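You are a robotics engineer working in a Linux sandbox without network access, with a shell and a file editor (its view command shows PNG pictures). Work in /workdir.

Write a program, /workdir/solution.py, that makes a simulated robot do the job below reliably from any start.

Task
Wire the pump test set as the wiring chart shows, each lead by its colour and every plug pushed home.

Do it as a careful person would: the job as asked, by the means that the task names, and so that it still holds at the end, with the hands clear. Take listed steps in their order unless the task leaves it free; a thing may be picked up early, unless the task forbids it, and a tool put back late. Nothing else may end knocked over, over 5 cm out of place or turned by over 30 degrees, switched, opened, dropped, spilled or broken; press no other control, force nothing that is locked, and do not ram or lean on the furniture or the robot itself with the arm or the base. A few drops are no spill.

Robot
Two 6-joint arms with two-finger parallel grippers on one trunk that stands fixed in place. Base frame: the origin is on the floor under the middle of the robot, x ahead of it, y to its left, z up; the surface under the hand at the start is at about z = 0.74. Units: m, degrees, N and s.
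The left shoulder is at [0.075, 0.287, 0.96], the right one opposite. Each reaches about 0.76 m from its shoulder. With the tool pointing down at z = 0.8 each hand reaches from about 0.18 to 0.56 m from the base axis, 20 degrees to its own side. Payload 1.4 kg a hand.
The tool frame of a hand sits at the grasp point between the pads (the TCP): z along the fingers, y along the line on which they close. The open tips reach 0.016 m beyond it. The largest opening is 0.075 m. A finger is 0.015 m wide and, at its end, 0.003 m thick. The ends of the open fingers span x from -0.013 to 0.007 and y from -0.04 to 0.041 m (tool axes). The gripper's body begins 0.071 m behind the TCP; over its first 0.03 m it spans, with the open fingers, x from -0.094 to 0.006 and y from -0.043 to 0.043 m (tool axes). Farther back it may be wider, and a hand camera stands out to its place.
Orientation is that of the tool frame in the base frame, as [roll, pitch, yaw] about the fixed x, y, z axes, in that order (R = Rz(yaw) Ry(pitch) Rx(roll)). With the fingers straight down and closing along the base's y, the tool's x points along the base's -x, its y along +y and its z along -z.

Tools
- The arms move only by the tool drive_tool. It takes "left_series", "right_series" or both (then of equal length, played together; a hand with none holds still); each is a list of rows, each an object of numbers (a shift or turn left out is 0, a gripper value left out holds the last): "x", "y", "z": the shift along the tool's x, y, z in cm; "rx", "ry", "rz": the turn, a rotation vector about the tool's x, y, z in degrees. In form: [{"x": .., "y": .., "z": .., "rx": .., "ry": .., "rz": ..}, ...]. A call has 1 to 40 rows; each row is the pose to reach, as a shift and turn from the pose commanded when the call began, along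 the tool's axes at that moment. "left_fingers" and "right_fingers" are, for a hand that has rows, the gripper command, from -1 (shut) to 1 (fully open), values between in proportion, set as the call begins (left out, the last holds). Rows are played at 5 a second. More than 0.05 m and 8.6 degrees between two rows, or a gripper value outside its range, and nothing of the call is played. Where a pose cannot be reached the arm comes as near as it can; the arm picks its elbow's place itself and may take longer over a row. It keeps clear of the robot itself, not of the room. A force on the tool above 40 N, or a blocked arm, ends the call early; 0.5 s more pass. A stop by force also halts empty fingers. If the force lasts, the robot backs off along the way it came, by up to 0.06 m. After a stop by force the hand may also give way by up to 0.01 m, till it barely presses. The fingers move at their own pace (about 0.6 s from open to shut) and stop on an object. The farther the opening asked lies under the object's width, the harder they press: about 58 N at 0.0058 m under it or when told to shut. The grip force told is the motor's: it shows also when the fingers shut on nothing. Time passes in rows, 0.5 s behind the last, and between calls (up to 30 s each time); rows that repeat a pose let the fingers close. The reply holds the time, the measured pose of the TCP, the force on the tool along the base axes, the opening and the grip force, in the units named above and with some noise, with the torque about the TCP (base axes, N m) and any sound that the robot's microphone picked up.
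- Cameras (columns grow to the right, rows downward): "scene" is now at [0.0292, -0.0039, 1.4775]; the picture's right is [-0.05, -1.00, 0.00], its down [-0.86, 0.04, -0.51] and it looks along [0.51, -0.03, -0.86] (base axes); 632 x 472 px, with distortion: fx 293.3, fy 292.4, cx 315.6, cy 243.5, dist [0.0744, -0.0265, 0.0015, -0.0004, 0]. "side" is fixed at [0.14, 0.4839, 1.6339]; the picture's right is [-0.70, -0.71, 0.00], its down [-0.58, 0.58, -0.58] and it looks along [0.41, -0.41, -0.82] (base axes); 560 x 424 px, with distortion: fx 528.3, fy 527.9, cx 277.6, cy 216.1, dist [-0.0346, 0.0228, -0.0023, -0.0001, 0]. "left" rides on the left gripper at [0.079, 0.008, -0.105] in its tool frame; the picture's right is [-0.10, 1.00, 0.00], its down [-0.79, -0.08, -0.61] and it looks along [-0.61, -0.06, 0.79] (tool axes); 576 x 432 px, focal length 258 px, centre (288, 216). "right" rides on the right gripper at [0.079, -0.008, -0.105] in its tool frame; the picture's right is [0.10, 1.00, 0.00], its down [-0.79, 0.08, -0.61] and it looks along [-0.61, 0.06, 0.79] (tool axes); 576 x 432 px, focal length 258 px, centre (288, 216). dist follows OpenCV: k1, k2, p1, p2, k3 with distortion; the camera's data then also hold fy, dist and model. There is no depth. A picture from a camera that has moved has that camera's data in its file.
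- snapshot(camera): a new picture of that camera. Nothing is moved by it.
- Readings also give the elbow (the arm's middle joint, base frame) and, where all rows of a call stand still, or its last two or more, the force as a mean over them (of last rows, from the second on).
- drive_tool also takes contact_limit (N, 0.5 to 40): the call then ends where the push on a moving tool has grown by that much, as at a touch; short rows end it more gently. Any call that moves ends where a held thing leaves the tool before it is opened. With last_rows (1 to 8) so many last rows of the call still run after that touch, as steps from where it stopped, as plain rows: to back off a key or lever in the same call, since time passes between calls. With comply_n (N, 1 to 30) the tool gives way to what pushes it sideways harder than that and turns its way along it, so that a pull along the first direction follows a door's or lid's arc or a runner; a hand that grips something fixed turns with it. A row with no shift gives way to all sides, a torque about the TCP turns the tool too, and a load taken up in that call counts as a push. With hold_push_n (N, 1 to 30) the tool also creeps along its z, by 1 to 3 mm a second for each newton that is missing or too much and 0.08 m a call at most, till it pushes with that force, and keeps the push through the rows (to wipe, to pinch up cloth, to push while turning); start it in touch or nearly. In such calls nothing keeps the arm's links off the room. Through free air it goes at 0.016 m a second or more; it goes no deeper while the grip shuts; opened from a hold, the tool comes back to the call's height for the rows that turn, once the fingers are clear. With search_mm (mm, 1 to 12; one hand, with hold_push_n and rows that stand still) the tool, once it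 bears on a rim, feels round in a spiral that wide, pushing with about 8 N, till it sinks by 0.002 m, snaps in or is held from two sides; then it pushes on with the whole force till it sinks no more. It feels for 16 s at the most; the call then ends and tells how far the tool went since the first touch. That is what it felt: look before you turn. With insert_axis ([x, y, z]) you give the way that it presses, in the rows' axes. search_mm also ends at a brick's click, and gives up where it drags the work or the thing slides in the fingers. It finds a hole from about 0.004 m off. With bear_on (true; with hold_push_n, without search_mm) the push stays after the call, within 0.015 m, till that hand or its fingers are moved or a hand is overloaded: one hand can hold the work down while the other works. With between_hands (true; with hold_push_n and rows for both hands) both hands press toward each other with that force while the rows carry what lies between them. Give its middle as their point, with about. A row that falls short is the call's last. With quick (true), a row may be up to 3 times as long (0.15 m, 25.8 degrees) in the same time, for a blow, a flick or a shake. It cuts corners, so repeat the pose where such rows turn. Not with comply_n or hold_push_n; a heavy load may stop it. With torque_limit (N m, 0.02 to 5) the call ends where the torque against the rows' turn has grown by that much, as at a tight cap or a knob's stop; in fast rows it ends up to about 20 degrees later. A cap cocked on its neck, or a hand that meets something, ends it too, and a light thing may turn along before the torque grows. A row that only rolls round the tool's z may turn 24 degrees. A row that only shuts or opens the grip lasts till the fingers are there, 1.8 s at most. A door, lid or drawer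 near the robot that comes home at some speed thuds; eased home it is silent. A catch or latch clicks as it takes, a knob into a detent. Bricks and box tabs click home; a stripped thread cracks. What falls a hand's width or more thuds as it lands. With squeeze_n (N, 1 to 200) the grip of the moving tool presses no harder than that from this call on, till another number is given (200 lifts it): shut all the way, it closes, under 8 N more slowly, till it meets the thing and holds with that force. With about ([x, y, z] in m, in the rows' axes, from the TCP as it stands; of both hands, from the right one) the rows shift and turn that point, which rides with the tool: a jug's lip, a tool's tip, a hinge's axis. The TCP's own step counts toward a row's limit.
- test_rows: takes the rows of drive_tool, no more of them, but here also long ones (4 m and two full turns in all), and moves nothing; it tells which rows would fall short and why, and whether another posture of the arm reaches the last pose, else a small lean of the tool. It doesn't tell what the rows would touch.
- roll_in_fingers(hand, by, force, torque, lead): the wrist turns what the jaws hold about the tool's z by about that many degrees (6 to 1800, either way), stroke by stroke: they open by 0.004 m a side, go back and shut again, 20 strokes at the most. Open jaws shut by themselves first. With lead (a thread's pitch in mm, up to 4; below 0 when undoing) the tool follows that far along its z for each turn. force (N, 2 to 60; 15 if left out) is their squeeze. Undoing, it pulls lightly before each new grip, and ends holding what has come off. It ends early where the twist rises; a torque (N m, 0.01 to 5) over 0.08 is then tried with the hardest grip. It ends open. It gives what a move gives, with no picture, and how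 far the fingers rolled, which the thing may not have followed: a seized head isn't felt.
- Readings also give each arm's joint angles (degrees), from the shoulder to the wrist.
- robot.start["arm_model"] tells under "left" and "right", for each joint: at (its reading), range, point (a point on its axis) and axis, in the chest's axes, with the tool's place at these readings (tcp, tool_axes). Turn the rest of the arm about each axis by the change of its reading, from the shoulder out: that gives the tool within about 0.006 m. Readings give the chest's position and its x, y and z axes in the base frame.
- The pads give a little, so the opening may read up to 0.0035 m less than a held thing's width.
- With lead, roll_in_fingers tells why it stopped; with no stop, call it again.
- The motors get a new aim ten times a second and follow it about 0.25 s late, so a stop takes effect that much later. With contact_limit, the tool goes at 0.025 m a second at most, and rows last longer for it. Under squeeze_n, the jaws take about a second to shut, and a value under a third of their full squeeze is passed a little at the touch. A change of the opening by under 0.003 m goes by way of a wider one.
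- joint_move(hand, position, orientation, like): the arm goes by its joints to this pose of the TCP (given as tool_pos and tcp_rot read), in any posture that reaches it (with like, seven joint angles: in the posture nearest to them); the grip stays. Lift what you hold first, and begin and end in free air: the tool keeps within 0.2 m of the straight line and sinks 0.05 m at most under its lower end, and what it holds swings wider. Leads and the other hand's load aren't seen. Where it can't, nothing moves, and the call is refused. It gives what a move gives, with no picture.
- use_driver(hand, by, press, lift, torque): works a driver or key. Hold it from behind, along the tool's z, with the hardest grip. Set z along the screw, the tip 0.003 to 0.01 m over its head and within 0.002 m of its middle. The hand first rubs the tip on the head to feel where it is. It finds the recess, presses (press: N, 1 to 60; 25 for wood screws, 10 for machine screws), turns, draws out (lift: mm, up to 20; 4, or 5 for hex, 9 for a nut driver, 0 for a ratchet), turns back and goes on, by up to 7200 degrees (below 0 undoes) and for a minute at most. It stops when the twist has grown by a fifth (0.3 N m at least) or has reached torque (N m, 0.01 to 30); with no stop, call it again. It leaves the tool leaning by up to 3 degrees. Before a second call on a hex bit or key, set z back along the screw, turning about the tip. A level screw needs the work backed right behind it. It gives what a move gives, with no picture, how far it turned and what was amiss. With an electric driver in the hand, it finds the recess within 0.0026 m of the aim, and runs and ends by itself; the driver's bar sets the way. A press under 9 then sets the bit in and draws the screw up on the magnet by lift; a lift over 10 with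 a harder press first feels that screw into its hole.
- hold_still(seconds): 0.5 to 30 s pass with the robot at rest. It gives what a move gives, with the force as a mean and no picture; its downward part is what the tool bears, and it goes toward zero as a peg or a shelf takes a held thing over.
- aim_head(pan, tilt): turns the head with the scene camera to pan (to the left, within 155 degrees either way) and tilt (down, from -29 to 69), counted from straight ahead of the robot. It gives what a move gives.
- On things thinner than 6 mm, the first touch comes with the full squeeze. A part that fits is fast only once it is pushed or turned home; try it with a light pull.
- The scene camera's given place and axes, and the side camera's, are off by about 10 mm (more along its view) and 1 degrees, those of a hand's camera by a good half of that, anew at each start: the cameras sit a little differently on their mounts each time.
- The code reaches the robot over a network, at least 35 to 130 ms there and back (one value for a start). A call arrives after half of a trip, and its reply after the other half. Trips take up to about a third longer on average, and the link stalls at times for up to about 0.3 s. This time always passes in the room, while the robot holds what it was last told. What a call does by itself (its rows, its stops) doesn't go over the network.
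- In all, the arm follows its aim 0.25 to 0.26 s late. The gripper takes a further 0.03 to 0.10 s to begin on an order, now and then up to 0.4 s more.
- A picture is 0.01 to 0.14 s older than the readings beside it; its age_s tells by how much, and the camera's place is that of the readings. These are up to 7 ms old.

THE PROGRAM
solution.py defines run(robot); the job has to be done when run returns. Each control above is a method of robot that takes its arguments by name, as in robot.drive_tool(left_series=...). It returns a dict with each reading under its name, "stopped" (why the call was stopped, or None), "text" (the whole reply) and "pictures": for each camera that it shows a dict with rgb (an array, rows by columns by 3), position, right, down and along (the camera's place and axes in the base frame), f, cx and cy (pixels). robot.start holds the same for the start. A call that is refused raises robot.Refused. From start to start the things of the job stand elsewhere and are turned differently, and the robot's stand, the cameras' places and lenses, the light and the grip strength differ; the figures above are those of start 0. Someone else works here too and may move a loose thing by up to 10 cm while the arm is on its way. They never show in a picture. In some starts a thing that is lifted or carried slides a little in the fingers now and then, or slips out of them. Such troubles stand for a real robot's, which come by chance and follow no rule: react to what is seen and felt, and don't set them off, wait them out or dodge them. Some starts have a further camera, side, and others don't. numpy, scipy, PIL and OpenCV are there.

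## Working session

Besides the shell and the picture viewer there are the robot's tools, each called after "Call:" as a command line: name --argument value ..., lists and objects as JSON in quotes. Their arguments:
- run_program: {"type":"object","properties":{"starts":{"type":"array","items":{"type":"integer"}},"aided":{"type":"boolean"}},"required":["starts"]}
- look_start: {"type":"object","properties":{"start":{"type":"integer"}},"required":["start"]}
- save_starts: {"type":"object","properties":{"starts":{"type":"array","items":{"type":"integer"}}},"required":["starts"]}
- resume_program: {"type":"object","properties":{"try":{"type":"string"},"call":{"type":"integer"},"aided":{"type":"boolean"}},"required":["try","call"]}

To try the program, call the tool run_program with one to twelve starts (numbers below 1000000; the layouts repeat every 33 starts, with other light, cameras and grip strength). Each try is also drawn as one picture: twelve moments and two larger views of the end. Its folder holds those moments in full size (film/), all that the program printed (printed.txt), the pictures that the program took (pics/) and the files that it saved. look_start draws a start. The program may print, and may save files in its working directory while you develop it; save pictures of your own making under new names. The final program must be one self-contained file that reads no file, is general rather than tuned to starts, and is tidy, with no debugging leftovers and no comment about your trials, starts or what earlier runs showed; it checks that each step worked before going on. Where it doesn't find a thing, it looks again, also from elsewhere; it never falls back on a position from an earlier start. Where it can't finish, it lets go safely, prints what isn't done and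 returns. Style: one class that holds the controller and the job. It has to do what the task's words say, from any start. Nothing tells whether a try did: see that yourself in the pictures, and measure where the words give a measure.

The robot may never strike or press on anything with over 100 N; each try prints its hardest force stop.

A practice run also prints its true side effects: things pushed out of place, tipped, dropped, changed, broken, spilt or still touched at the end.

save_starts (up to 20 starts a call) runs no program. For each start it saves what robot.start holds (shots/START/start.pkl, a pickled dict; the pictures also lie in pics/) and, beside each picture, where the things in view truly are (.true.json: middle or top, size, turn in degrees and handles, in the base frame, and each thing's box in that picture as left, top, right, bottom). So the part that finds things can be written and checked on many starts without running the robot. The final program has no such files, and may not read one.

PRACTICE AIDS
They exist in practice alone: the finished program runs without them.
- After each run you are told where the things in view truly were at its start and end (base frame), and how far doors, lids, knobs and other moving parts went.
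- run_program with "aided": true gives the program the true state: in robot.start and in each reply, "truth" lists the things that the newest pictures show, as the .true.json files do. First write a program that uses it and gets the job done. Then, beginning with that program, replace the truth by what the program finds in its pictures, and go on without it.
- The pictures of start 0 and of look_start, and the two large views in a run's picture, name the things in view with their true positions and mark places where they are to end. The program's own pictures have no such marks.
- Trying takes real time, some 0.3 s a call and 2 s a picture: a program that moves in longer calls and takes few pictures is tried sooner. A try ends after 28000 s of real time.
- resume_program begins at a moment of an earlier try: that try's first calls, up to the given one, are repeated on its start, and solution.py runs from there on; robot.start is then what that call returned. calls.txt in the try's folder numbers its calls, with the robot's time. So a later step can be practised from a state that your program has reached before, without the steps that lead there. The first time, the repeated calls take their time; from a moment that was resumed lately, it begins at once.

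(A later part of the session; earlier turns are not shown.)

```bash
cd /workdir && cat src/p3_see.py src/p4_plugs.py
```

```text
    # ------------------------------------------------------------------ seeing

    def look(self, hand):
        """A picture of a hand's camera with the tool's pose and a mask of the usable pixels."""
        picture = self.robot.snapshot(camera=hand)["pictures"][hand]
        return self.make_view(hand, picture, self.gap(hand))

    @staticmethod
    def camera_pose(picture):
        pose = frame(picture["position"])
        axes = np.array([picture["right"], picture["down"], picture["along"]]).T
        pose[:3, :3] = Rotation.from_matrix(axes).as_matrix()
        return pose

    def make_view(self, hand, picture, gap):
        rgb = picture["rgb"].astype(np.float32)
        tones = np.log(np.maximum(cv2.GaussianBlur(rgb, (0, 0), 0.7) - VEIL, 6))
        view = Record(hand=hand, read=self.camera_pose(picture) @ inv(self.arms[hand].told_mount),
                      angles=self.angles(hand), focal=picture["f"], rgb=rgb,
                      centre=np.array([picture["cx"], picture["cy"]]), wood=None,
                      dark=-np.log(rgb.mean(axis=2) + 5), chroma=-np.diff(tones, axis=2),
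                      free=np.ones(rgb.shape[:2], np.float32))
        tool = self.place(view)
        view.free[:2] = view.free[-2:] = view.free[:, :2] = view.free[:, -2:] = 0
        for side in (1, -1):
            back, front = (self.finger(part, side, gap) for part in (FINGER_BACK, FINGER_FRONT))
            self.blank(view, carry(tool, np.r_[back[:3], front[:4]]))
            self.blank(view, carry(tool, np.r_[back[2:], front[3:]]))
        body = np.array(list(product((0.008, -0.09), (-0.046, 0.046), (-0.058, -0.11))))
        self.blank(view, carry(tool, body))
        return view

    def place(self, view):
        """Set a view's tool and camera poses by the present calibration."""
        view.tool = self.correction(view.hand, view.angles, self.state) @ view.read
        view.eye = view.tool @ self.arms[view.hand].mount
        return view.tool

    @staticmethod
    def finger(points, side, gap):
        return (points + [0, gap / 2, 0]) * [1, side, 1]

    @staticmethod
    def blank(view, corners):
        """Mark the pixels behind a convex thing as unusable."""
        hull = cv2.convexHull(np.clip(project(view, corners), -9e3, 9e3).round().astype(np.int32))
        cv2.fillConvexPoly(view.free, hull, 0)
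        cv2.polylines(view.free, [hull], True, 0, 4)

    @staticmethod
    def edge_pixels(view, pose, edges):
        """The middles and outward normals, in the picture, of a model's edge pieces."""
        start, end = (project(view, carry(pose, points)) for points in edges)
        along = (end - start) / np.maximum(norm(end - start, axis=1, keepdims=True), 1e-6)
        return (start + end) / 2, along[:, ::-1] * [1, -1]

    def fit(self, view, image, outline, pose, cov, reaches, contrast, masked=True, guess=None,
            swell=0.4):
        """Refine a pose so that the model's outline lies on falling edges of the image.

        pose and cov are what is known beforehand. Returns the new pose, its covariance,
        and the share of the visible outline that has found its edge.
        """
        known, pose = pose, pose if guess is None else guess
        weight = np.zeros((7, 7))
        weight[:6, :6], weight[6, 6] = inv(cov), 1 / swell ** 2
        for reach in reaches:
            edges = outline(pose)
            pixels, normals = self.edge_pixels(view, pose, edges)
            steps = np.arange(-reach - 1, reach + 1.01, 0.25)
            lines = pixels[:, None] + steps[:, None] * normals[:, None]
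            profile = sample(image, lines)
            fall, steps = profile[:, :-8] - profile[:, 8:], steps[4:-4]
            best = np.argmax(fall * (1 - 0.4 * (steps / reach) ** 2), axis=1)
            peak = fall[np.arange(len(best)), best]
            near = np.abs(steps - steps[best, None]) <= 1.25
            crest = np.maximum(fall - 0.6 * peak[:, None], 0) * near + 1e-9
            offset = crest @ steps / crest.sum(axis=1)
            visible = np.ones(len(best), bool)
            if masked:
                visible = sample(view.free, pixels[:, None])[:, 0] > 0.9
            found = visible & (peak > contrast) & (best > 0) & (best < len(steps) - 1)
            middles = (edges[0] + edges[1]) / 2
            moved = [project(view, carry(pose @ twist(step), middles)) for step in np.eye(6) * 1e-5]
            rest = project(view, carry(pose, middles))
            slopes = np.c_[np.sum((moved - rest) * normals, axis=2).T / 1e-5, np.ones(len(best))]
            pull, step = weight @ np.r_[untwist(inv(pose) @ known), 0], np.zeros(7)
            for _ in range(4):
                trust = found / (1 + ((offset - slopes @ step) / (0.4 * reach)) ** 2) ** 2
                information = slopes.T @ (trust[:, None] * slopes) + weight
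                step = np.linalg.solve(information, slopes.T @ (trust * offset) + pull)
            pose = pose @ twist(step)
        self.debug = pixels, normals, offset - slopes @ step, found, visible, step[6]
        matched = found & (np.abs(offset - slopes @ step) < 0.9)
        return pose, inv(information)[:6, :6], matched.sum() / max(visible.sum(), 12)

    def slide(self, view, image, edges, pose, across, along, contrast):
        """Shift a model across and along the line of sight to its strongest edges."""
        sight = pose[:3, 3] - view.eye[:3, 3]
        scale = sight @ view.eye[:3, 2] / view.focal
        span = np.arange(-(across / scale // 1.5), across / scale // 1.5 + 1) * 1.5
        shifts, found = np.array(list(product(span, span))), []
        for depth in np.linspace(-along, along, 2 * round(along / 0.006) + 1):
            placed = frame(sight / norm(sight) * depth) @ pose
            pixels, normals = self.edge_pixels(view, placed, edges)
            inside, outside = (sample(image, shifts[:, None] + pixels + normals * step)
                               for step in (-2, 2))
            scores = np.clip((inside - outside) / contrast, -1, 1).mean(axis=1)
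            shift = shifts[np.argmax(scores)] * scale * (1 + depth / norm(sight))
            found.append((scores.max(), frame(view.eye[:3, :2] @ shift) @ placed))
        return max(found, key=lambda item: item[0])

    def calibrate(self, view):
        """Find how the camera sits on the hand from the outline of the open fingers."""
        line, gap = np.r_[FINGER_BACK[3::-1], FINGER_FRONT[:4]], self.gap(view.hand)
        pieces = [segments(self.finger(line, side, gap)[::-side], 0.002) for side in (1, -1)]
        edges = [np.vstack(part) for part in zip(*pieces)]
        _, guess = self.slide(view, view.dark, edges, view.tool, 0.02, 0.024, 0.3)
        tool, _, share = self.fit(view, view.dark, lambda pose: edges, view.tool, doubt(6, 0.4),
                                  (6, 4, 3, 2, 2), 0.1, masked=False, guess=guess)
        if share > 0.6:
            self.arms[view.hand].mount = inv(tool) @ view.eye
        return share > 0.6

    # ------------------------------------------------------------------ panels

    @staticmethod
    def draw_panel(name, labels):
        """The ink on a panel, from its top down to just below the sockets."""
        width, places, _ = PANELS[name]
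        ink = np.zeros((round((PANEL_TOP + 0.012) / INK_PIXEL), round(width / INK_PIXEL)), np.uint8)

        def pixels(points):
            spots = (np.array(points) * [1, -1] + [width / 2, PANEL_TOP]) / INK_PIXEL - 0.5
            return np.round(spots * 16).astype(np.int32)

        words = [(name, 0, TITLE_LINE)] + [(w, -y, LABEL_LINE) for w, y in zip(labels, places)]
        for word, middle, line in words:
            layer = np.zeros_like(ink)
            left = middle - LETTER_UNIT * sum(GLYPHS[letter][0] for letter in word) / 2
            for advance, strokes in map(GLYPHS.get, word):
                lines = [pixels(np.array(stroke) * LETTER_UNIT + [left, line]) for stroke in strokes]
                cv2.polylines(layer, lines, False, 255, 9, cv2.LINE_AA, 4)
                left += advance * LETTER_UNIT
            top, bottom = pixels([(0, line + 14.2 * LETTER_UNIT), (0, line)])[:, 1] // 16 + 1
            ink[top:bottom] |= layer[top:bottom]
        for y in places:
            cv2.circle(ink, pixels((-y, 0)), int(SOCKET_RADIUS / INK_PIXEL * 16), 255, -1,
                       cv2.LINE_AA, 4)
        return ink.astype(np.float32) / 255

    def panel_model(self, name, labels=()):
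        """A panel's ink as a template of 1 mm pixels and as edge pieces in its own frame."""
        ink = self.draw_panel(name, labels)
        fine = cv2.resize(cv2.GaussianBlur(ink, (0, 0), 1.2), None, fx=2, fy=2) > 0.5
        starts, ends = [], []
        for contour in cv2.findContours(fine.astype(np.uint8), cv2.RETR_LIST,
                                        cv2.CHAIN_APPROX_NONE)[0]:
            spots = (contour[::-12, 0] + 0.5) * INK_PIXEL / 2
            line = np.c_[np.zeros(len(spots)), [PANELS[name][0] / 2, PANEL_TOP] - spots]
            starts.append(line)
            ends.append(np.roll(line, -1, axis=0))
        template = cv2.resize(ink, None, fx=0.25, fy=0.25, interpolation=cv2.INTER_AREA)
        return Record(name=name, labels=labels, edges=(np.vstack(starts), np.vstack(ends)),
                      slot=12 + 3 * list(PANELS).index(name) + np.arange(3),
                      template=cv2.GaussianBlur(template, (0, 0), 0.9))

    @staticmethod
    def rectify(view, pose, size, margin):
        """The ink that the picture shows on a panel's plane, in pixels of 1 mm."""
        (rows, columns), (wider, taller) = size, margin
        y, z = np.meshgrid(columns / 2 - 0.5 - np.arange(-wider, columns + wider),
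                           PANEL_TOP * 1000 - 0.5 - np.arange(-taller, rows + taller))
        pixels = project(view, carry(pose, np.stack([0 * y, y, z], axis=2) / 1000))
        ink = cv2.morphologyEx(sample(view.dark, pixels), cv2.MORPH_TOPHAT, np.ones((21, 21)))
        return np.minimum(ink, 0.35) * sample(view.free, pixels)

    def match_panel(self, view, model, poses, margin):
        """Search the planes of these poses for a panel: (likeness, its pose)."""
        found = []
        for pose in poses:
            ink = self.rectify(view, pose, model.template.shape, margin)
            scores = cv2.matchTemplate(ink + 1e-3 * (np.indices(ink.shape)[1] % 2 > 0).astype(
                np.float32), model.template, cv2.TM_CCOEFF_NORMED)
            _, score, _, spot = cv2.minMaxLoc(scores)
            found.append((score, pose @ frame(np.r_[0, np.subtract(margin, spot) / 1000])))
        return max(found, key=lambda item: item[0])

    def fit_panel(self, view, model, pose, cov, guess=None, reaches=(4, 3, 2.5, 2, 1.5, 1.5)):
        return self.fit(view, view.dark, lambda _: model.edges, pose, cov, reaches, 0.05,
                        guess=guess)

    def find_panel(self, view, name):
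        """Look for a box anywhere ahead of the camera, read its labels, and note it."""
        model, (x, y, _) = self.panel_model(name), view.eye[:3, 3]
        planes = [frame((x + ahead, y, TABLE + SOCKET_HEIGHT), yaw, roll)
                  for ahead in np.arange(0.14, 0.40, 0.02) for yaw in (-18, -6, 6, 18)
                  for roll in (-3, 3)]
        score, pose = self.match_panel(view, model, planes, (200, 36))
        planes = [pose @ frame((ahead, 0, 0), yaw, roll) for ahead in np.linspace(-0.012, 0.012, 5)
                  for yaw in (-6, 0, 6) for roll in (-3, 0, 3)]
        score, pose = self.match_panel(view, model, planes, (12, 12))
        if score < 0.5:
            return
        pose, _, share = self.fit_panel(view, model, pose, doubt(15, (3, 3, 8)))
        labels, lead = self.read_labels(view, name, pose)
        self.debug2 = score, share, lead, labels, pose
        if share > 0.6 and lead > 0.1:
            box = self.boxes[name] = self.panel_model(name, labels)
            self.state[box.slot] = pose[0, 3], pose[1, 3], np.radians(heading(pose))

    def box_pose(self, box, state=None):
        x, y, yaw = (self.state if state is None else state)[box.slot]
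        return frame((x, y, TABLE + SOCKET_HEIGHT), np.degrees(yaw))

    def spot_panel(self, view, box, margin=30):
        """A known panel's pose and covariance as this view shows it, or None."""
        pose, steps = self.box_pose(box), np.linspace(-1, 1, 5) * margin / 30
        middles = project(view, carry(pose, box.edges[0]))
        if np.mean(sample(view.free, middles[None])) < 0.3:
            return None
        planes = [pose @ frame((0.02 * ahead, 0, 0), 4 * yaw, 4 * roll)
                  for ahead in steps for yaw in steps[::2] for roll in steps]
        score, guess = self.match_panel(view, box, planes, (margin, margin))
        pose, cov, share = self.fit_panel(view, box, pose, doubt(20, 6), guess)
        self.debug2 = score, share
        return (pose, cov) if score > 0.4 and share > 0.6 else None

    def learn_panel(self, view, box, margin=30):
        """Improve the calibration and a box's place by this view; gives the panel as seen."""
        found = self.spot_panel(view, box, margin)
        if found is None:
            return None
        seen = inv(view.tool) @ found[0]
        self.learn(view.hand, found[1] + doubt(1.5, 0.7), lambda state: untwist(
            inv(self.correction(view.hand, view.angles, state) @ view.read @ seen)
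            @ self.box_pose(box, state)))
        return self.place(view) @ seen

    def read_labels(self, view, name, pose):
        """The labels from left to right, and how far that reading leads any swap of two."""
        width, places, words = PANELS[name]
        scores = np.zeros((len(places), len(words)))
        for column, word in enumerate(words):
            template = self.panel_model(name, [word] * len(places)).template
            ink = self.rectify(view, pose, template.shape, (0, 0))
            for row, y in enumerate(places):
                middle = round((width / 2 - y) * 1000)
                scores[row, column] = cv2.matchTemplate(
                    ink[21:44, middle - 16:middle + 16], template[23:42, middle - 14:middle + 14],
                    cv2.TM_CCOEFF_NORMED).max()
        order = linear_sum_assignment(-scores)[1]
        scores = scores[:, order]
        swaps = np.diag(scores)[:, None] + np.diag(scores) - scores - scores.T
        lead = np.min(swaps + 9 * np.eye(len(order))) * (np.diag(scores).min() > 0.6)
        return [words[index] for index in order], lead


    # ------------------------------------------------------------------ plugs

    @staticmethod
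    def bench_grid(step):
        return np.mgrid[0.2:0.56:step, -0.56:0.56:step, TABLE + PLUG_RADIUS:1:1].reshape(3, -1).T

    def tint(self, view, colour):
        """How much each pixel has a lead's colour: 0 on the bench, about 1 on the lead."""
        if view.wood is None:
            pixels = project(view, self.bench_grid(0.02))[None]
            view.wood = np.median(sample(view.chroma, pixels)[sample(view.free, pixels) > 0.9], axis=0)
        angle, strength = TINTS[colour]
        axes = frame(yaw=angle)[:2, :2].astype(np.float32) / strength
        along, across = np.moveaxis((view.chroma - view.wood) @ axes, 2, 0)
        too_strong = ramp(cv2.dilate(along, np.ones((5, 5))), 2.1, 2.7)
        stray = np.maximum(np.abs(across) - 0.17 / strength, 0)
        return (np.clip(along - 1.5 * stray, -0.3, 1.3) * (1 - too_strong)).astype(np.float32)

    @staticmethod
    def plug_outline(view, pose):
        """The edge pieces of a plug's outline as this view would show it."""
        circle = np.array(arc(0, 0, 1, 1, 0, 337.5))
        rims, shapes = [], []
        for cone in CONES:
            points = np.vstack([np.c_[np.full(16, x), circle * radius] for x, radius in cone])
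            pixels = project(view, carry(pose, points)).astype(np.float32)
            order = cv2.convexHull(pixels, returnPoints=False)[:, 0]
            rims.append(segments(points[np.r_[order, order[0]]], 0.0025))
            shapes.append(pixels[order])
        edges = [np.vstack(part) for part in zip(*rims[:-1])]
        pixels, normals = Wiring.edge_pixels(view, pose, edges)
        shown = [all(cv2.pointPolygonTest(shape, spot, False) < 0 for shape in shapes)
                 for spot in map(tuple, pixels + 0.3 * normals)]
        return edges[0][shown], edges[1][shown]

    def fit_plug(self, view, tint, pose, cov, guess=None):
        return self.fit(view, tint, lambda pose: self.plug_outline(view, pose), pose, cov,
                        (4, 3, 2.5, 2), 0.2, guess=guess, swell=0.8)

    def thick_spots(self, view, tint):
        """Places on the bench where the colour lies wider than a cable and no wider than a plug."""
        places = self.bench_grid(0.002)
        pixels = project(view, places)
        usable = sample(view.free, pixels.reshape(-1, 20, 2)).ravel() > 0.9
        usable &= norm(places - view.eye[:3, 3], axis=1) < 0.33
        places, pixels, spots = places[usable], pixels[usable], []
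        scale = view.focal / ((places - view.eye[:3, 3]) @ view.eye[:3, 2])
        circle = np.array(arc(0, 0, 1, 1, 0, 337.5)) * scale[:, None, None]
        keep = np.flatnonzero(tint[pixels[:, 1].astype(int), pixels[:, 0].astype(int)] > 0.4)[:30000]
        if not len(keep):
            return spots
        inner, outer = (np.minimum(sample(tint, pixels[keep, None] + circle[keep] * radius), 1)
                        for radius in (0.004, 0.016))
        scores = np.sort(inner)[:, :8].mean(axis=1) - np.sort(outer)[:, 6]
        while scores.max() > 0.25 and len(spots) < 5:
            spots.append(places[keep[np.argmax(scores)]])
            scores[norm(places[keep] - spots[-1], axis=1) < 0.024] = 0
        return spots

    def match_plug(self, view, tint, poses, across, level, height_doubt):
        """The plug that lies on the bench, with its axis at that level, near one of these poses."""
        tries = [self.slide(view, tint, self.plug_outline(view, pose), pose, across, 0, 0.5)
                 for pose in poses]
        pose, eye = max(tries, key=lambda item: item[0])[1], view.eye[:3, 3]
        pose[:3, 3] = eye + (pose[:3, 3] - eye) * (level - eye[2]) / (pose[2, 3] - eye[2])
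        pose = self.fit_plug(view, tint, pose, doubt((12, 12, height_doubt), (1, 2, 12)))[0]
        return Record(pose=frame(pose[:3, 3], heading(pose)), clear=self.distinctness(view, tint, pose))

    def distinctness(self, view, tint, pose):
        """The share of a plug's outline that has its colour inside and not outside."""
        pixels, normals = self.edge_pixels(view, pose, self.plug_outline(view, pose))
        lines = pixels[:, None] + [[-2.5], [2.5]] * normals[:, None]
        (inside, outside), free = sample(tint, lines).T, sample(view.free, lines)[:, 1]
        return ramp(inside - outside, 0, 0.4) @ free / max(free.sum(), 0.85 * len(free))

    def find_plugs(self, view, colour):
        """The loose plugs of a colour that a view shows."""
        tint, plugs = self.tint(view, colour), []
        for spot in self.thick_spots(view, tint):
            poses = [frame(spot, yaw) @ frame((BODY / 2, 0, 0)) for yaw in range(0, 360, 15)]
            plugs.append(self.match_plug(view, tint, poses, 0.012, spot[2], 3))
            plugs[-1].colour = colour
        return [plug for plug in plugs if plug.clear > 0.6]

    def follow_plug(self, hand, plug, across, level=TABLE + PLUG_RADIUS, height_doubt=3):
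        """Find a plug again from close by; if it isn't there, it is struck off the list."""
        view, centre = self.look(hand), carry(plug.pose, (-BODY / 2, 0, 0))
        poses = [frame((*centre[:2], level), heading(plug.pose) + turn) @ frame((BODY / 2, 0, 0))
                 for turn in np.linspace(-1, 1, 7) * across * 1000]
        found = self.match_plug(view, self.tint(view, plug.colour), poses, across, level, height_doubt)
        self.debug4 = view, found
        if found.clear < 0.55:
            self.plugs = [other for other in self.plugs if other is not plug]
            raise Setback(f"the {plug.colour} plug is not where it was")
        plug.pose = found.pose

    def follow_grip(self, hand, colour, grip):
        """See how a held plug sits in the fingers now."""
        view = self.look(hand)
        tint = self.tint(view, colour)
        pose, _, share = self.fit_plug(view, tint, view.tool @ grip, doubt((3, 0.5, 2), (1, 3, 1.5)))
        self.debug4 = view, Record(pose=pose, clear=share)
        return inv(view.tool) @ pose if share > 0.6 else grip
```

```bash
cd /workdir && cat src/p5_job.py dev/wrap.py
```

```text
    # ------------------------------------------------------------------ surveying

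    def socket_pose(self, socket):
        return self.box_pose(socket.box) @ frame((0, socket.y, 0))

    def open_sockets(self, colour):
        return [socket for socket in self.sockets if socket.colour == colour and not socket.done]

    def find_boxes(self):
        """Calibrate both cameras, find the three boxes, and learn which socket is which."""
        spots = (("left", 0.26, "ARRAY"), ("left", 0.03, "CONTROLLER"),
                 ("right", -0.29, "MOTOR"), ("right", -0.06, "CONTROLLER"))
        for attempt, (x, shift) in enumerate(((0.38, 0), (0.35, 0.06), (0.35, -0.06), (0.38, 0.12),
                                              (0.38, -0.12))):
            for hand, y, expected in spots:
                self.travel(hand, hand_frame((x, y + shift, 0.88), tilt=48))
                view, arm = self.look(hand), self.arms[hand]
                if arm.mount is arm.told_mount and not self.calibrate(view):
                    continue
                self.place(view)
                for name in PANELS if attempt else [expected]:
                    if name not in self.boxes:
                        self.find_panel(view, name)
                for box in self.boxes.values():
                    self.learn_panel(view, box)
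            if len(self.boxes) == len(PANELS) and all(
                    arm.mount is not arm.told_mount for arm in self.arms.values()):
                break
        else:
            raise Setback("the boxes were not all found")
        for colour, ends in CHART.items():
            for name, label in ends:
                box = self.boxes[name]
                self.sockets.append(Record(colour=colour, box=box, label=label, done=False, trouble=0,
                                           y=PANELS[name][1][box.labels.index(label)]))

    def survey(self, near=None, turn=0):
        """Look over the bench until every loose plug is known."""
        face = self.box_pose(self.boxes["CONTROLLER"])[0, 3]
        spots = [(face - 0.06, -0.08), (face - 0.06, -0.31), (0.31, -0.31), (0.31, -0.08),
                 (0.31, 0.08), (0.31, 0.29), (face - 0.06, 0.29), (face - 0.06, 0.08)]
        if near is not None:
            spots.sort(key=lambda spot: norm(near[:2] - spot + [0.02, 0]))
        for x, y in spots:
            wanted = [colour for colour in CHART if len(self.open_sockets(colour)) > sum(
                plug.colour == colour and plug.clear > 0.85 for plug in self.plugs)]
            if not wanted:
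                return
            hand = HANDS[y < 0]
            self.set_gap(hand, FULL_GAP)
            self.travel(hand, hand_frame((x, y, 0.9), turn))
            view = self.look(hand)
            for box in self.boxes.values() if near is None else ():
                self.learn_panel(view, box)
            for pose, low, high in self.blocks():
                self.blank(view, carry(pose, corners(np.subtract(low, 0.003), np.add(high, 0.003))))
            for colour in wanted:
                self.note_plugs(colour, self.find_plugs(view, colour))

    def note_plugs(self, colour, found):
        """Keep the clearest sightings of a colour, one for each of its loose plugs."""
        kept = []
        for plug in sorted(found + self.plugs, key=lambda plug: -plug.clear):
            middle = carry(plug.pose, (-BODY / 2, 0, 0))
            if plug.colour == colour and all(
                    norm(carry(other.pose, (-BODY / 2, 0, 0)) - middle) > 0.03 for other in kept):
                kept.append(plug)
        others = [plug for plug in self.plugs if plug.colour != colour]
        self.plugs = others + kept[:len(self.open_sockets(colour))]

    # ------------------------------------------------------------------ planning

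    def grasp_pose(self, turn, roll, tilt):
        """The tool's pose in a lying plug's frame, with the fingertips on the bench."""
        reach = OVERHANG - 0.009 if tilt == TILT else BODY / 2
        pose = frame((-reach, 0, 0), turn, roll) @ hand_frame((-0.009 * tilt / TILT, 0, 0), tilt=tilt)
        drop = self.fingertip_level(pose, 2 * PLUG_RADIUS) + PLUG_RADIUS
        return frame(-drop * np.array([0, -np.tan(np.radians(roll)), 1]) @ frame(yaw=turn)[:3, :3].T) @ pose

    def insertion_roll(self, hand, socket):
        """The best roll about the pin for pushing a plug home with this hand, and its cost."""
        options, grasp = [], self.grasp_pose(0, 0, TILT)
        for roll in np.array([0, -10, -20, -30, 10]) * SIDE[hand]:
            home = self.socket_pose(socket) @ frame(roll=roll)
            angles, margin = self.inverse(hand, home @ grasp)
            pressed = self.pressing(hand, angles, inv(grasp)[:3, 3], 30 * home[:3, 0])
            margin = min(margin, self.margin(hand, pressed) + 3,
                         self.inverse(hand, raised(home @ grasp, 0.03, 0.05), angles)[1])
            options.append((abs(roll) / 5 + max(0, 12 - margin) + 100 * (margin < 3), roll))
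        return min(options)

    def plan(self, plug, socket):
        """The cheapest way to take a plug to a socket: hand, grasp, and whether to lay it down first."""
        rolls = {hand: self.insertion_roll(hand, socket) for hand in HANDS}
        points, options = self.hand_points(PICK_GAP), []
        for hand, tilt, roll, turn in product(HANDS, (TILT, 10), (0, -8, 8, -15, 15, -22, 22),
                                              (0, -15, 15, 180)):
            direct = tilt == TILT and turn != 180 and rolls[hand][0] < 100
            cost = abs(roll) / 4 + abs(roll / 10) ** 2 + min(abs(turn), 20) / 4
            options.append(Record(hand=hand, direct=direct, turn=turn, tilt=tilt, lean=roll, roll=rolls[hand][1],
                                  cost=cost + (rolls[hand][0] if direct else 25)))
        best = None
        for option in sorted(options, key=lambda option: option.cost):
            if best and best.cost <= option.cost:
                break
            option.grasp = self.grasp_pose(option.turn, option.lean, option.tilt)
            poses = [raised(frame((*plug.pose[:2, 3], TABLE + PLUG_RADIUS), heading(plug.pose)) @ option.grasp, height)
                     for height in (0, 0.02, 0.04, 0.06)]
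            option.room = self.clearances(poses, points).min()
            if option.room > 0.003:
                option.margin = min(self.inverse(option.hand, pose)[1] for pose in poses[::3])
                option.cost += max(0, 12 - option.room * 1000) + max(0, 10 - option.margin)
                if option.margin > 2 and (not best or option.cost < best.cost):
                    best = option
        return best

    def next_job(self):
        """Choose a plug, its socket and a plan, or give None.

        A lead that is begun is finished first. Leads near the boxes come before the others, whose
        loops would cover them. Of two ends, the one whose move draws the lead along comes first,
        since a lead that is pushed bows out over the edge of the bench.
        """
        ranked = []
        for colour in CHART:
            plugs = sorted((plug for plug in self.plugs if plug.colour == colour),
                           key=lambda plug: plug.pose[1, 3])
            sockets = sorted(self.open_sockets(colour), key=lambda socket: self.socket_pose(socket)[1, 3])
            for plug, socket in zip(plugs, sockets) if len(plugs) == len(sockets) else ():
                rank = socket.trouble - 1000 * (len(sockets) == 1) / (1 + socket.trouble / 10) ** 2
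                rank -= 300 * max(other.pose[0, 3] for other in plugs)
                span = max(norm((self.socket_pose(socket) - other.pose)[:2, 3]) for other in plugs)
                ranked.append((rank + 200 * max(0, 0.42 - span), plug, socket))
        best = None
        for rank, plug, socket in sorted(ranked, key=lambda item: item[0]):
            if best and best[0] <= rank:
                break
            plan = self.plan(plug, socket)
            if plan and (not best or rank + plan.cost / 3 < best[0]):
                best = rank + plan.cost / 3, plug, socket, plan
        return best and best[1:]

    # ------------------------------------------------------------------ handling

    def land(self, hand):
        """Lower the hand until its fingertips rest on the bench."""
        pose = self.pose(hand)
        drop = self.fingertip_level(pose, self.gap(hand)) - TABLE + 0.002
        for _ in range(9):
            self.move(hand, raised(self.pose(hand), -max(drop, 0.004)), pace=0.2)
            if self.reply[hand + "_force"][2] > 4.5:
                self.learn(hand, 0.002 ** 2, lambda state: np.array([self.fingertip_level(
                    self.correction(hand, self.angles(hand), state) @ self.read_pose(hand),
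                    self.gap(hand)) - TABLE]))
                return
            drop = 0
        raise Setback("the bench was not felt")

    def pick(self, plug, plan):
        """Grasp a lying plug as planned; gives its pose in the tool frame."""
        hand, planned = plan.hand, plug.pose
        self.set_gap(hand, PICK_GAP)
        self.travel(hand, raised(plug.pose @ plan.grasp, 0.06))
        self.follow_plug(hand, plug, 0.03)
        change = inv(planned) @ plug.pose
        if abs(change[1, 3]) > 0.015 or abs(change[0, 3]) > 0.03 or abs(heading(change)) > 12:
            return None
        self.settle(hand, raised(plug.pose @ plan.grasp, 0.022), 0.005)
        self.follow_plug(hand, plug, 0.012)
        for _ in range(4):
            self.settle(hand, raised(plug.pose @ plan.grasp, 0.012), 0.0015)
            self.land(hand)
            level = self.fingertip_level(self.pose(hand), self.gap(hand)) + PLUG_RADIUS
            self.follow_plug(hand, plug, 0.012, level, 0.7)
            error = plug.pose @ frame((-0.02, 0, 0))
            error = inv(error) @ self.pose(hand) @ inv(plan.grasp) @ frame((-0.02, 0, 0))
            self.debug5 = error
            if abs(error[0, 3]) < 0.003 and abs(error[1, 3]) < 0.003 and abs(heading(error)) < 8:
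                break
            self.move(hand, raised(self.pose(hand), 0.015))
        else:
            raise Setback(f"the fingers did not come down beside the {plug.colour} plug")
        lying = inv(self.pose(hand)) @ plug.pose
        self.set_gap(hand, 0)
        if not 0.0095 < self.gap(hand) < 0.0138:
            self.set_gap(hand, PICK_GAP)
            raise Setback(f"the fingers did not close on the {plug.colour} plug alone")
        self.plugs = [other for other in self.plugs if other is not plug]
        self.move(hand, raised(self.pose(hand), 0.06))
        pitch = np.degrees(np.arctan2(lying[2, 0], -lying[0, 0]))
        return frame(lying[:3, 3] * [1, 0, 1]) @ inv(hand_frame((0, 0, 0), yaw=plan.turn // 180 * 180 * (plan.turn > 0), tilt=pitch))

    def lay_down(self, hand, grip):
        """Put a held plug down in the open, where either hand can take it again."""
        tool = self.pose(hand)
        face, (x, y, _) = self.box_pose(self.boxes["CONTROLLER"])[0, 3], tool[:3, 3]
        yaw, _, tilt = hand_angles(tool)
        goal = hand_frame((np.clip(x, 0.33, face - 0.11), np.clip(y, -0.3, 0.3), TABLE + 0.035),
                          np.clip(yaw, -70, 70), tilt=tilt)
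        self.travel(hand, raised(goal, 0.03))
        self.move(hand, goal)
        self.land(hand)
        self.set_gap(hand, PICK_GAP)
        self.move(hand, raised(self.pose(hand), 0.07))

    def watch_panel(self, hand, socket, grip, panel, cov):
        """Measure a panel's pose past the plug in the hand and the plugs already in it."""
        view = self.look(hand)
        plug = corners((-0.05, -0.007, -0.007), (0.004, 0.007, 0.007))
        self.blank(view, carry(view.tool @ grip, plug))
        for other in self.sockets:
            if other.done and other.box is socket.box:
                self.blank(view, carry(panel @ frame((0, other.y, 0)), plug))
        if cov is None:
            panel, share = self.learn_panel(view, socket.box, 20), 1
        else:
            panel, _, share = self.fit_panel(view, socket.box, panel, cov, reaches=(6, 4, 3, 2, 1.5, 1.5))
        self.debug4 = view, Record(pose=panel, clear=share)
        if panel is None or share < 0.5:
            raise Setback(f"the {socket.box.name} panel was not recognised")
        return panel

    def insert(self, hand, socket, grip, roll):
        """Bring a held plug to its socket and push it in until it snaps home."""
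        def aim(standoff, side=0.0, up=0.0):
            return panel @ frame((-PIN - standoff, socket.y + side, up), roll=roll) @ inv(grip)

        def depth():
            return carry(inv(panel) @ self.pose(hand), tip)[0]

        panel, tip = self.box_pose(socket.box), carry(grip, (PIN, 0, 0))
        self.travel(hand, aim(0.035, up=0.03), tip[None])
        panel = self.watch_panel(hand, socket, grip, panel, None)
        grip = self.follow_grip(hand, socket.colour, grip)
        tip = carry(grip, (PIN, 0, 0))
        self.settle(hand, aim(0.01), 0.003, tip)
        for side, up in ((0, 0), (0, -0.004), (0, 0.004), (0.003, 0), (-0.003, 0)):
            panel = self.watch_panel(hand, socket, grip, panel, doubt(4, 1.5))
            self.settle(hand, aim(0.007, side, up), 0.0013, tip)
            axis, heard = panel[:3, 0], len(self.sounds)
            self.debug6 = 'before', depth(), carry(inv(panel) @ self.pose(hand), tip)[1:] - [socket.y, 0]
            self.push(hand, tip, axis, ((0.007, 1), (0.011, 5), (0.016, 10), (0.017, 16), (0.017, 16),
                                        (0.014, 0)))
            self.debug6 = 'felt', depth(), carry(inv(panel) @ self.pose(hand), tip)[1:] - [socket.y, 0]
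            for force, least in ((25, 0.003), (32, 0.006)):
                if "snap" not in self.sounds[heard:] and depth() > least:
                    self.push(hand, tip, axis, ((0.004, force), (0.004, force), (0.003, 0)))
                    self.debug6 = force, depth(), carry(inv(panel) @ self.pose(hand), tip)[1:] - [socket.y, 0]
            if "snap" in self.sounds[heard:]:
                socket.done = True
                self.set_gap(hand, PICK_GAP)
                self.move(hand, raised(self.pose(hand), 0.02, 0.008), raised(self.pose(hand), 0.05, 0.03))
                return
            back = max(depth(), 0) + 0.012
            self.push(hand, tip, -axis, ((back / 2, 8), (back, 0)))
            self.settle(hand, aim(0.01), 0.003, tip)
        self.move(hand, aim(0.035, up=0.03))
        raise Setback(f"the {socket.colour} plug did not go into its socket")

    def holding(self, hand):
        return self.gap(hand) > 0.003 and self.reply[hand + "_finger_force"] > 20

    def wire(self, plug, socket, plan):
        """Take one plug to its socket, or leave it lying on the bench."""
        hand, grip = plan.hand, None
        socket.trouble += 1
        try:
            grip = self.pick(plug, plan)
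            if grip is not None and plan.direct:
                self.insert(hand, socket, grip, plan.roll)
        except Setback as setback:
            socket.trouble += 10
            print(f"Setback: {setback}.")
        if self.holding(hand):
            self.lay_down(hand, grip)
        elif self.pose(hand)[2, 3] < TABLE + 0.06:
            self.move(hand, raised(self.pose(hand), 0.06))
        if grip is not None:
            self.plugs = [other for other in self.plugs if other.colour != plug.colour]

    def work(self):
        self.find_boxes()
        self.survey()
        for _ in range(25):
            job = self.next_job()
            if job is None:
                break
            plug, socket, plan = job
            places = [other.pose[:3, 3] for other in self.plugs if other.colour == plug.colour and other is not plug]
            self.wire(plug, socket, plan)
            near = plug.pose[:3, 3]
            if socket.done and places:
                anchor = self.socket_pose(socket)[:3, 3]
                near = np.r_[places[0][0], np.clip(places[0][1], anchor[1] - 0.33, anchor[1] + 0.33)]
            self.survey(near)
        for hand in HANDS:
            self.park(hand)


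def run(robot):
    Wiring(robot).work()


# ======================= development logging =======================
import pickle, time
np.set_printoptions(precision=4, suppress=True, linewidth=200)
_Base = Wiring
def _p(T): return f"[{T[0,3]*1e3:.1f} {T[1,3]*1e3:.1f} {T[2,3]*1e3:.1f} y{heading(T):.1f} p{np.degrees(np.arcsin(T[2,0])):.1f}]"
class Wiring(_Base):
    def __init__(s, robot):
        s.f = open('log.txt', 'w'); s.n = 0; s.calls = 0; s.stage = ''
        super().__init__(robot)
    def log(s, *a): print(f"{s.calls:3d} t{s.reply['time_s']:.0f}", *a, file=s.f, flush=True)
    def __setattr__(s, k, v):
        object.__setattr__(s, k, v)
        if k == 'debug4':
            view, r = v; s.log('     see', s.n, None if r.pose is None else _p(r.pose), 'in tool', None if r.pose is None else ((inv(view.tool) @ r.pose)[:3, 3] * 1000).round(1), f'{r.clear:.2f} sw {s.debug[5]:.2f}')
            px, n, rr, found, vis, sw = s.debug
            lo = np.clip(px.min(0) - 25, 0, [560, 420]).astype(int); hi = np.clip(px.max(0) + 25, lo + 8, [576, 432]).astype(int)
            sc = min(3, 300 / max(hi - lo)); im = np.clip((view.rgb[..., ::-1] / 255) ** .7 * 270, 0, 255).astype(np.uint8)
            z = cv2.resize(im[lo[1]:hi[1], lo[0]:hi[0]], None, fx=sc, fy=sc, interpolation=cv2.INTER_CUBIC)
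            for p, e, f, vv in zip(px, rr, found, vis):
                cv2.circle(z, tuple(((p - lo + .5) * sc).astype(int).tolist()), int(sc > 2), (0, 255, 0) if f and abs(e) < .9 else (0, 0, 255) if vv else (255, 128, 0), -1)
            cv2.imwrite(f'o{s.n:03d}.jpg', z)
        if k == 'debug5': s.log('     landed', _p(v), 'tips', round(s.fingertip_level(s.pose(s.hand), s.gap(s.hand)), 4), s.reply[s.hand + '_force'])
        if k == 'debug6': s.log('     depth', v[0], round(v[1] * 1000, 1), (v[2] * 1000).round(1), s.reply[s.hand + '_force'], s.true(s.stage, True))
    def true(s, colour, held=False, r=None):
        t = [t for t in (r or s.reply).get('truth') or [] if t['name'] == colour + ' plug']
        if held: t = sorted(t, key=lambda t: norm(t['centre'] - s.pose(s.hand)[:3, 3]))[:1]
        return [(*t['centre'], t['yaw'], t['tilt']) for t in t]
    def play(s, hand, steps, **o):
        super().play(hand, steps, **o); s.calls += 1; r = s.reply
        if r['stopped'] or r.get('heard'): s.log('     !!', r['stopped'], r.get('heard'), r[hand + '_force'])
        if o and r[hand + '_finger_force'] > 5: s.log('     gap', r[hand + '_finger_gap'], r[hand + '_finger_force'])
    def settle(s, hand, target, tol, point=(0, 0, 0)):
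        c = s.calls; super().settle(hand, target, tol, point); e = inv(s.pose(hand)) @ target
        if s.calls - c > 5: s.log('     settle', s.calls - c, round(norm(carry(e, point) - point) * 1000, 1), np.degrees(untwist(e)[3:]).round(1))
    def look(s, hand):
        r = s.robot.snapshot(camera=hand); s.calls += 1; s.n = s.calls; pic = r['pictures'][hand]
        pickle.dump(dict(pic={k: v for k, v in pic.items() if k != 'rgb'}, read={k: v for k, v in s.reply.items() if k not in ('pictures', 'truth', 'arm_model')}, truth=r.get('truth'),
                         state=s.state, mount=s.arms[hand].mount, hand=hand, stage=s.stage), open(f'm{s.n:03d}.pickle', 'wb'))
        return s.make_view(hand, pic, s.gap(hand))
    def survey(s, *a, **k):
        s.stage = 'survey'; c = s.calls; old = list(s.plugs); super().survey(*a, **k)
        if s.calls > c: s.log('survey', s.calls - c, *[f'{p.colour}[{p.pose[0,3]*1e3:.0f} {p.pose[1,3]*1e3:.0f} y{heading(p.pose):.0f}]{p.clear:.2f}' for p in s.plugs if not any(p is o for o in old)])
    def find_boxes(s):
        super().find_boxes(); s.log('boxes', s.state[12:], [b.labels for b in s.boxes.values()])
    def wire(s, plug, socket, plan):
        s.hand = plan.hand; s.stage = plug.colour
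        s.log('WIRE', plug.colour, _p(plug.pose), socket.box.name, socket.label, *[f"{k}={round(float(v), 3) if isinstance(v, (float, np.floating)) else v}" for k, v in vars(plan).items() if k != 'grasp'])
        super().wire(plug, socket, plan); s.log('  done' if socket.done else '  NOT DONE')
        if socket.done: s.robot.snapshot(camera='scene'); s.calls += 1
    def lay_down(s, *a): s.log('  lay down'); super().lay_down(*a)
_print = print
def run(robot):
    w = Wiring(robot)
    def print_(*a, **k):
        if 'file' in k or not str(a[0]).startswith('Setback'): _print(*a, **k)
        if 'file' not in k: w.log('  >>', *a)
    globals()['print'] = print_
    try: w.work()
    finally:
        _print('calls', w.calls, 'done', sum(x.done for x in w.sockets), 'cpu', round(time.process_time()))
        robot.snapshot(camera='scene')
```

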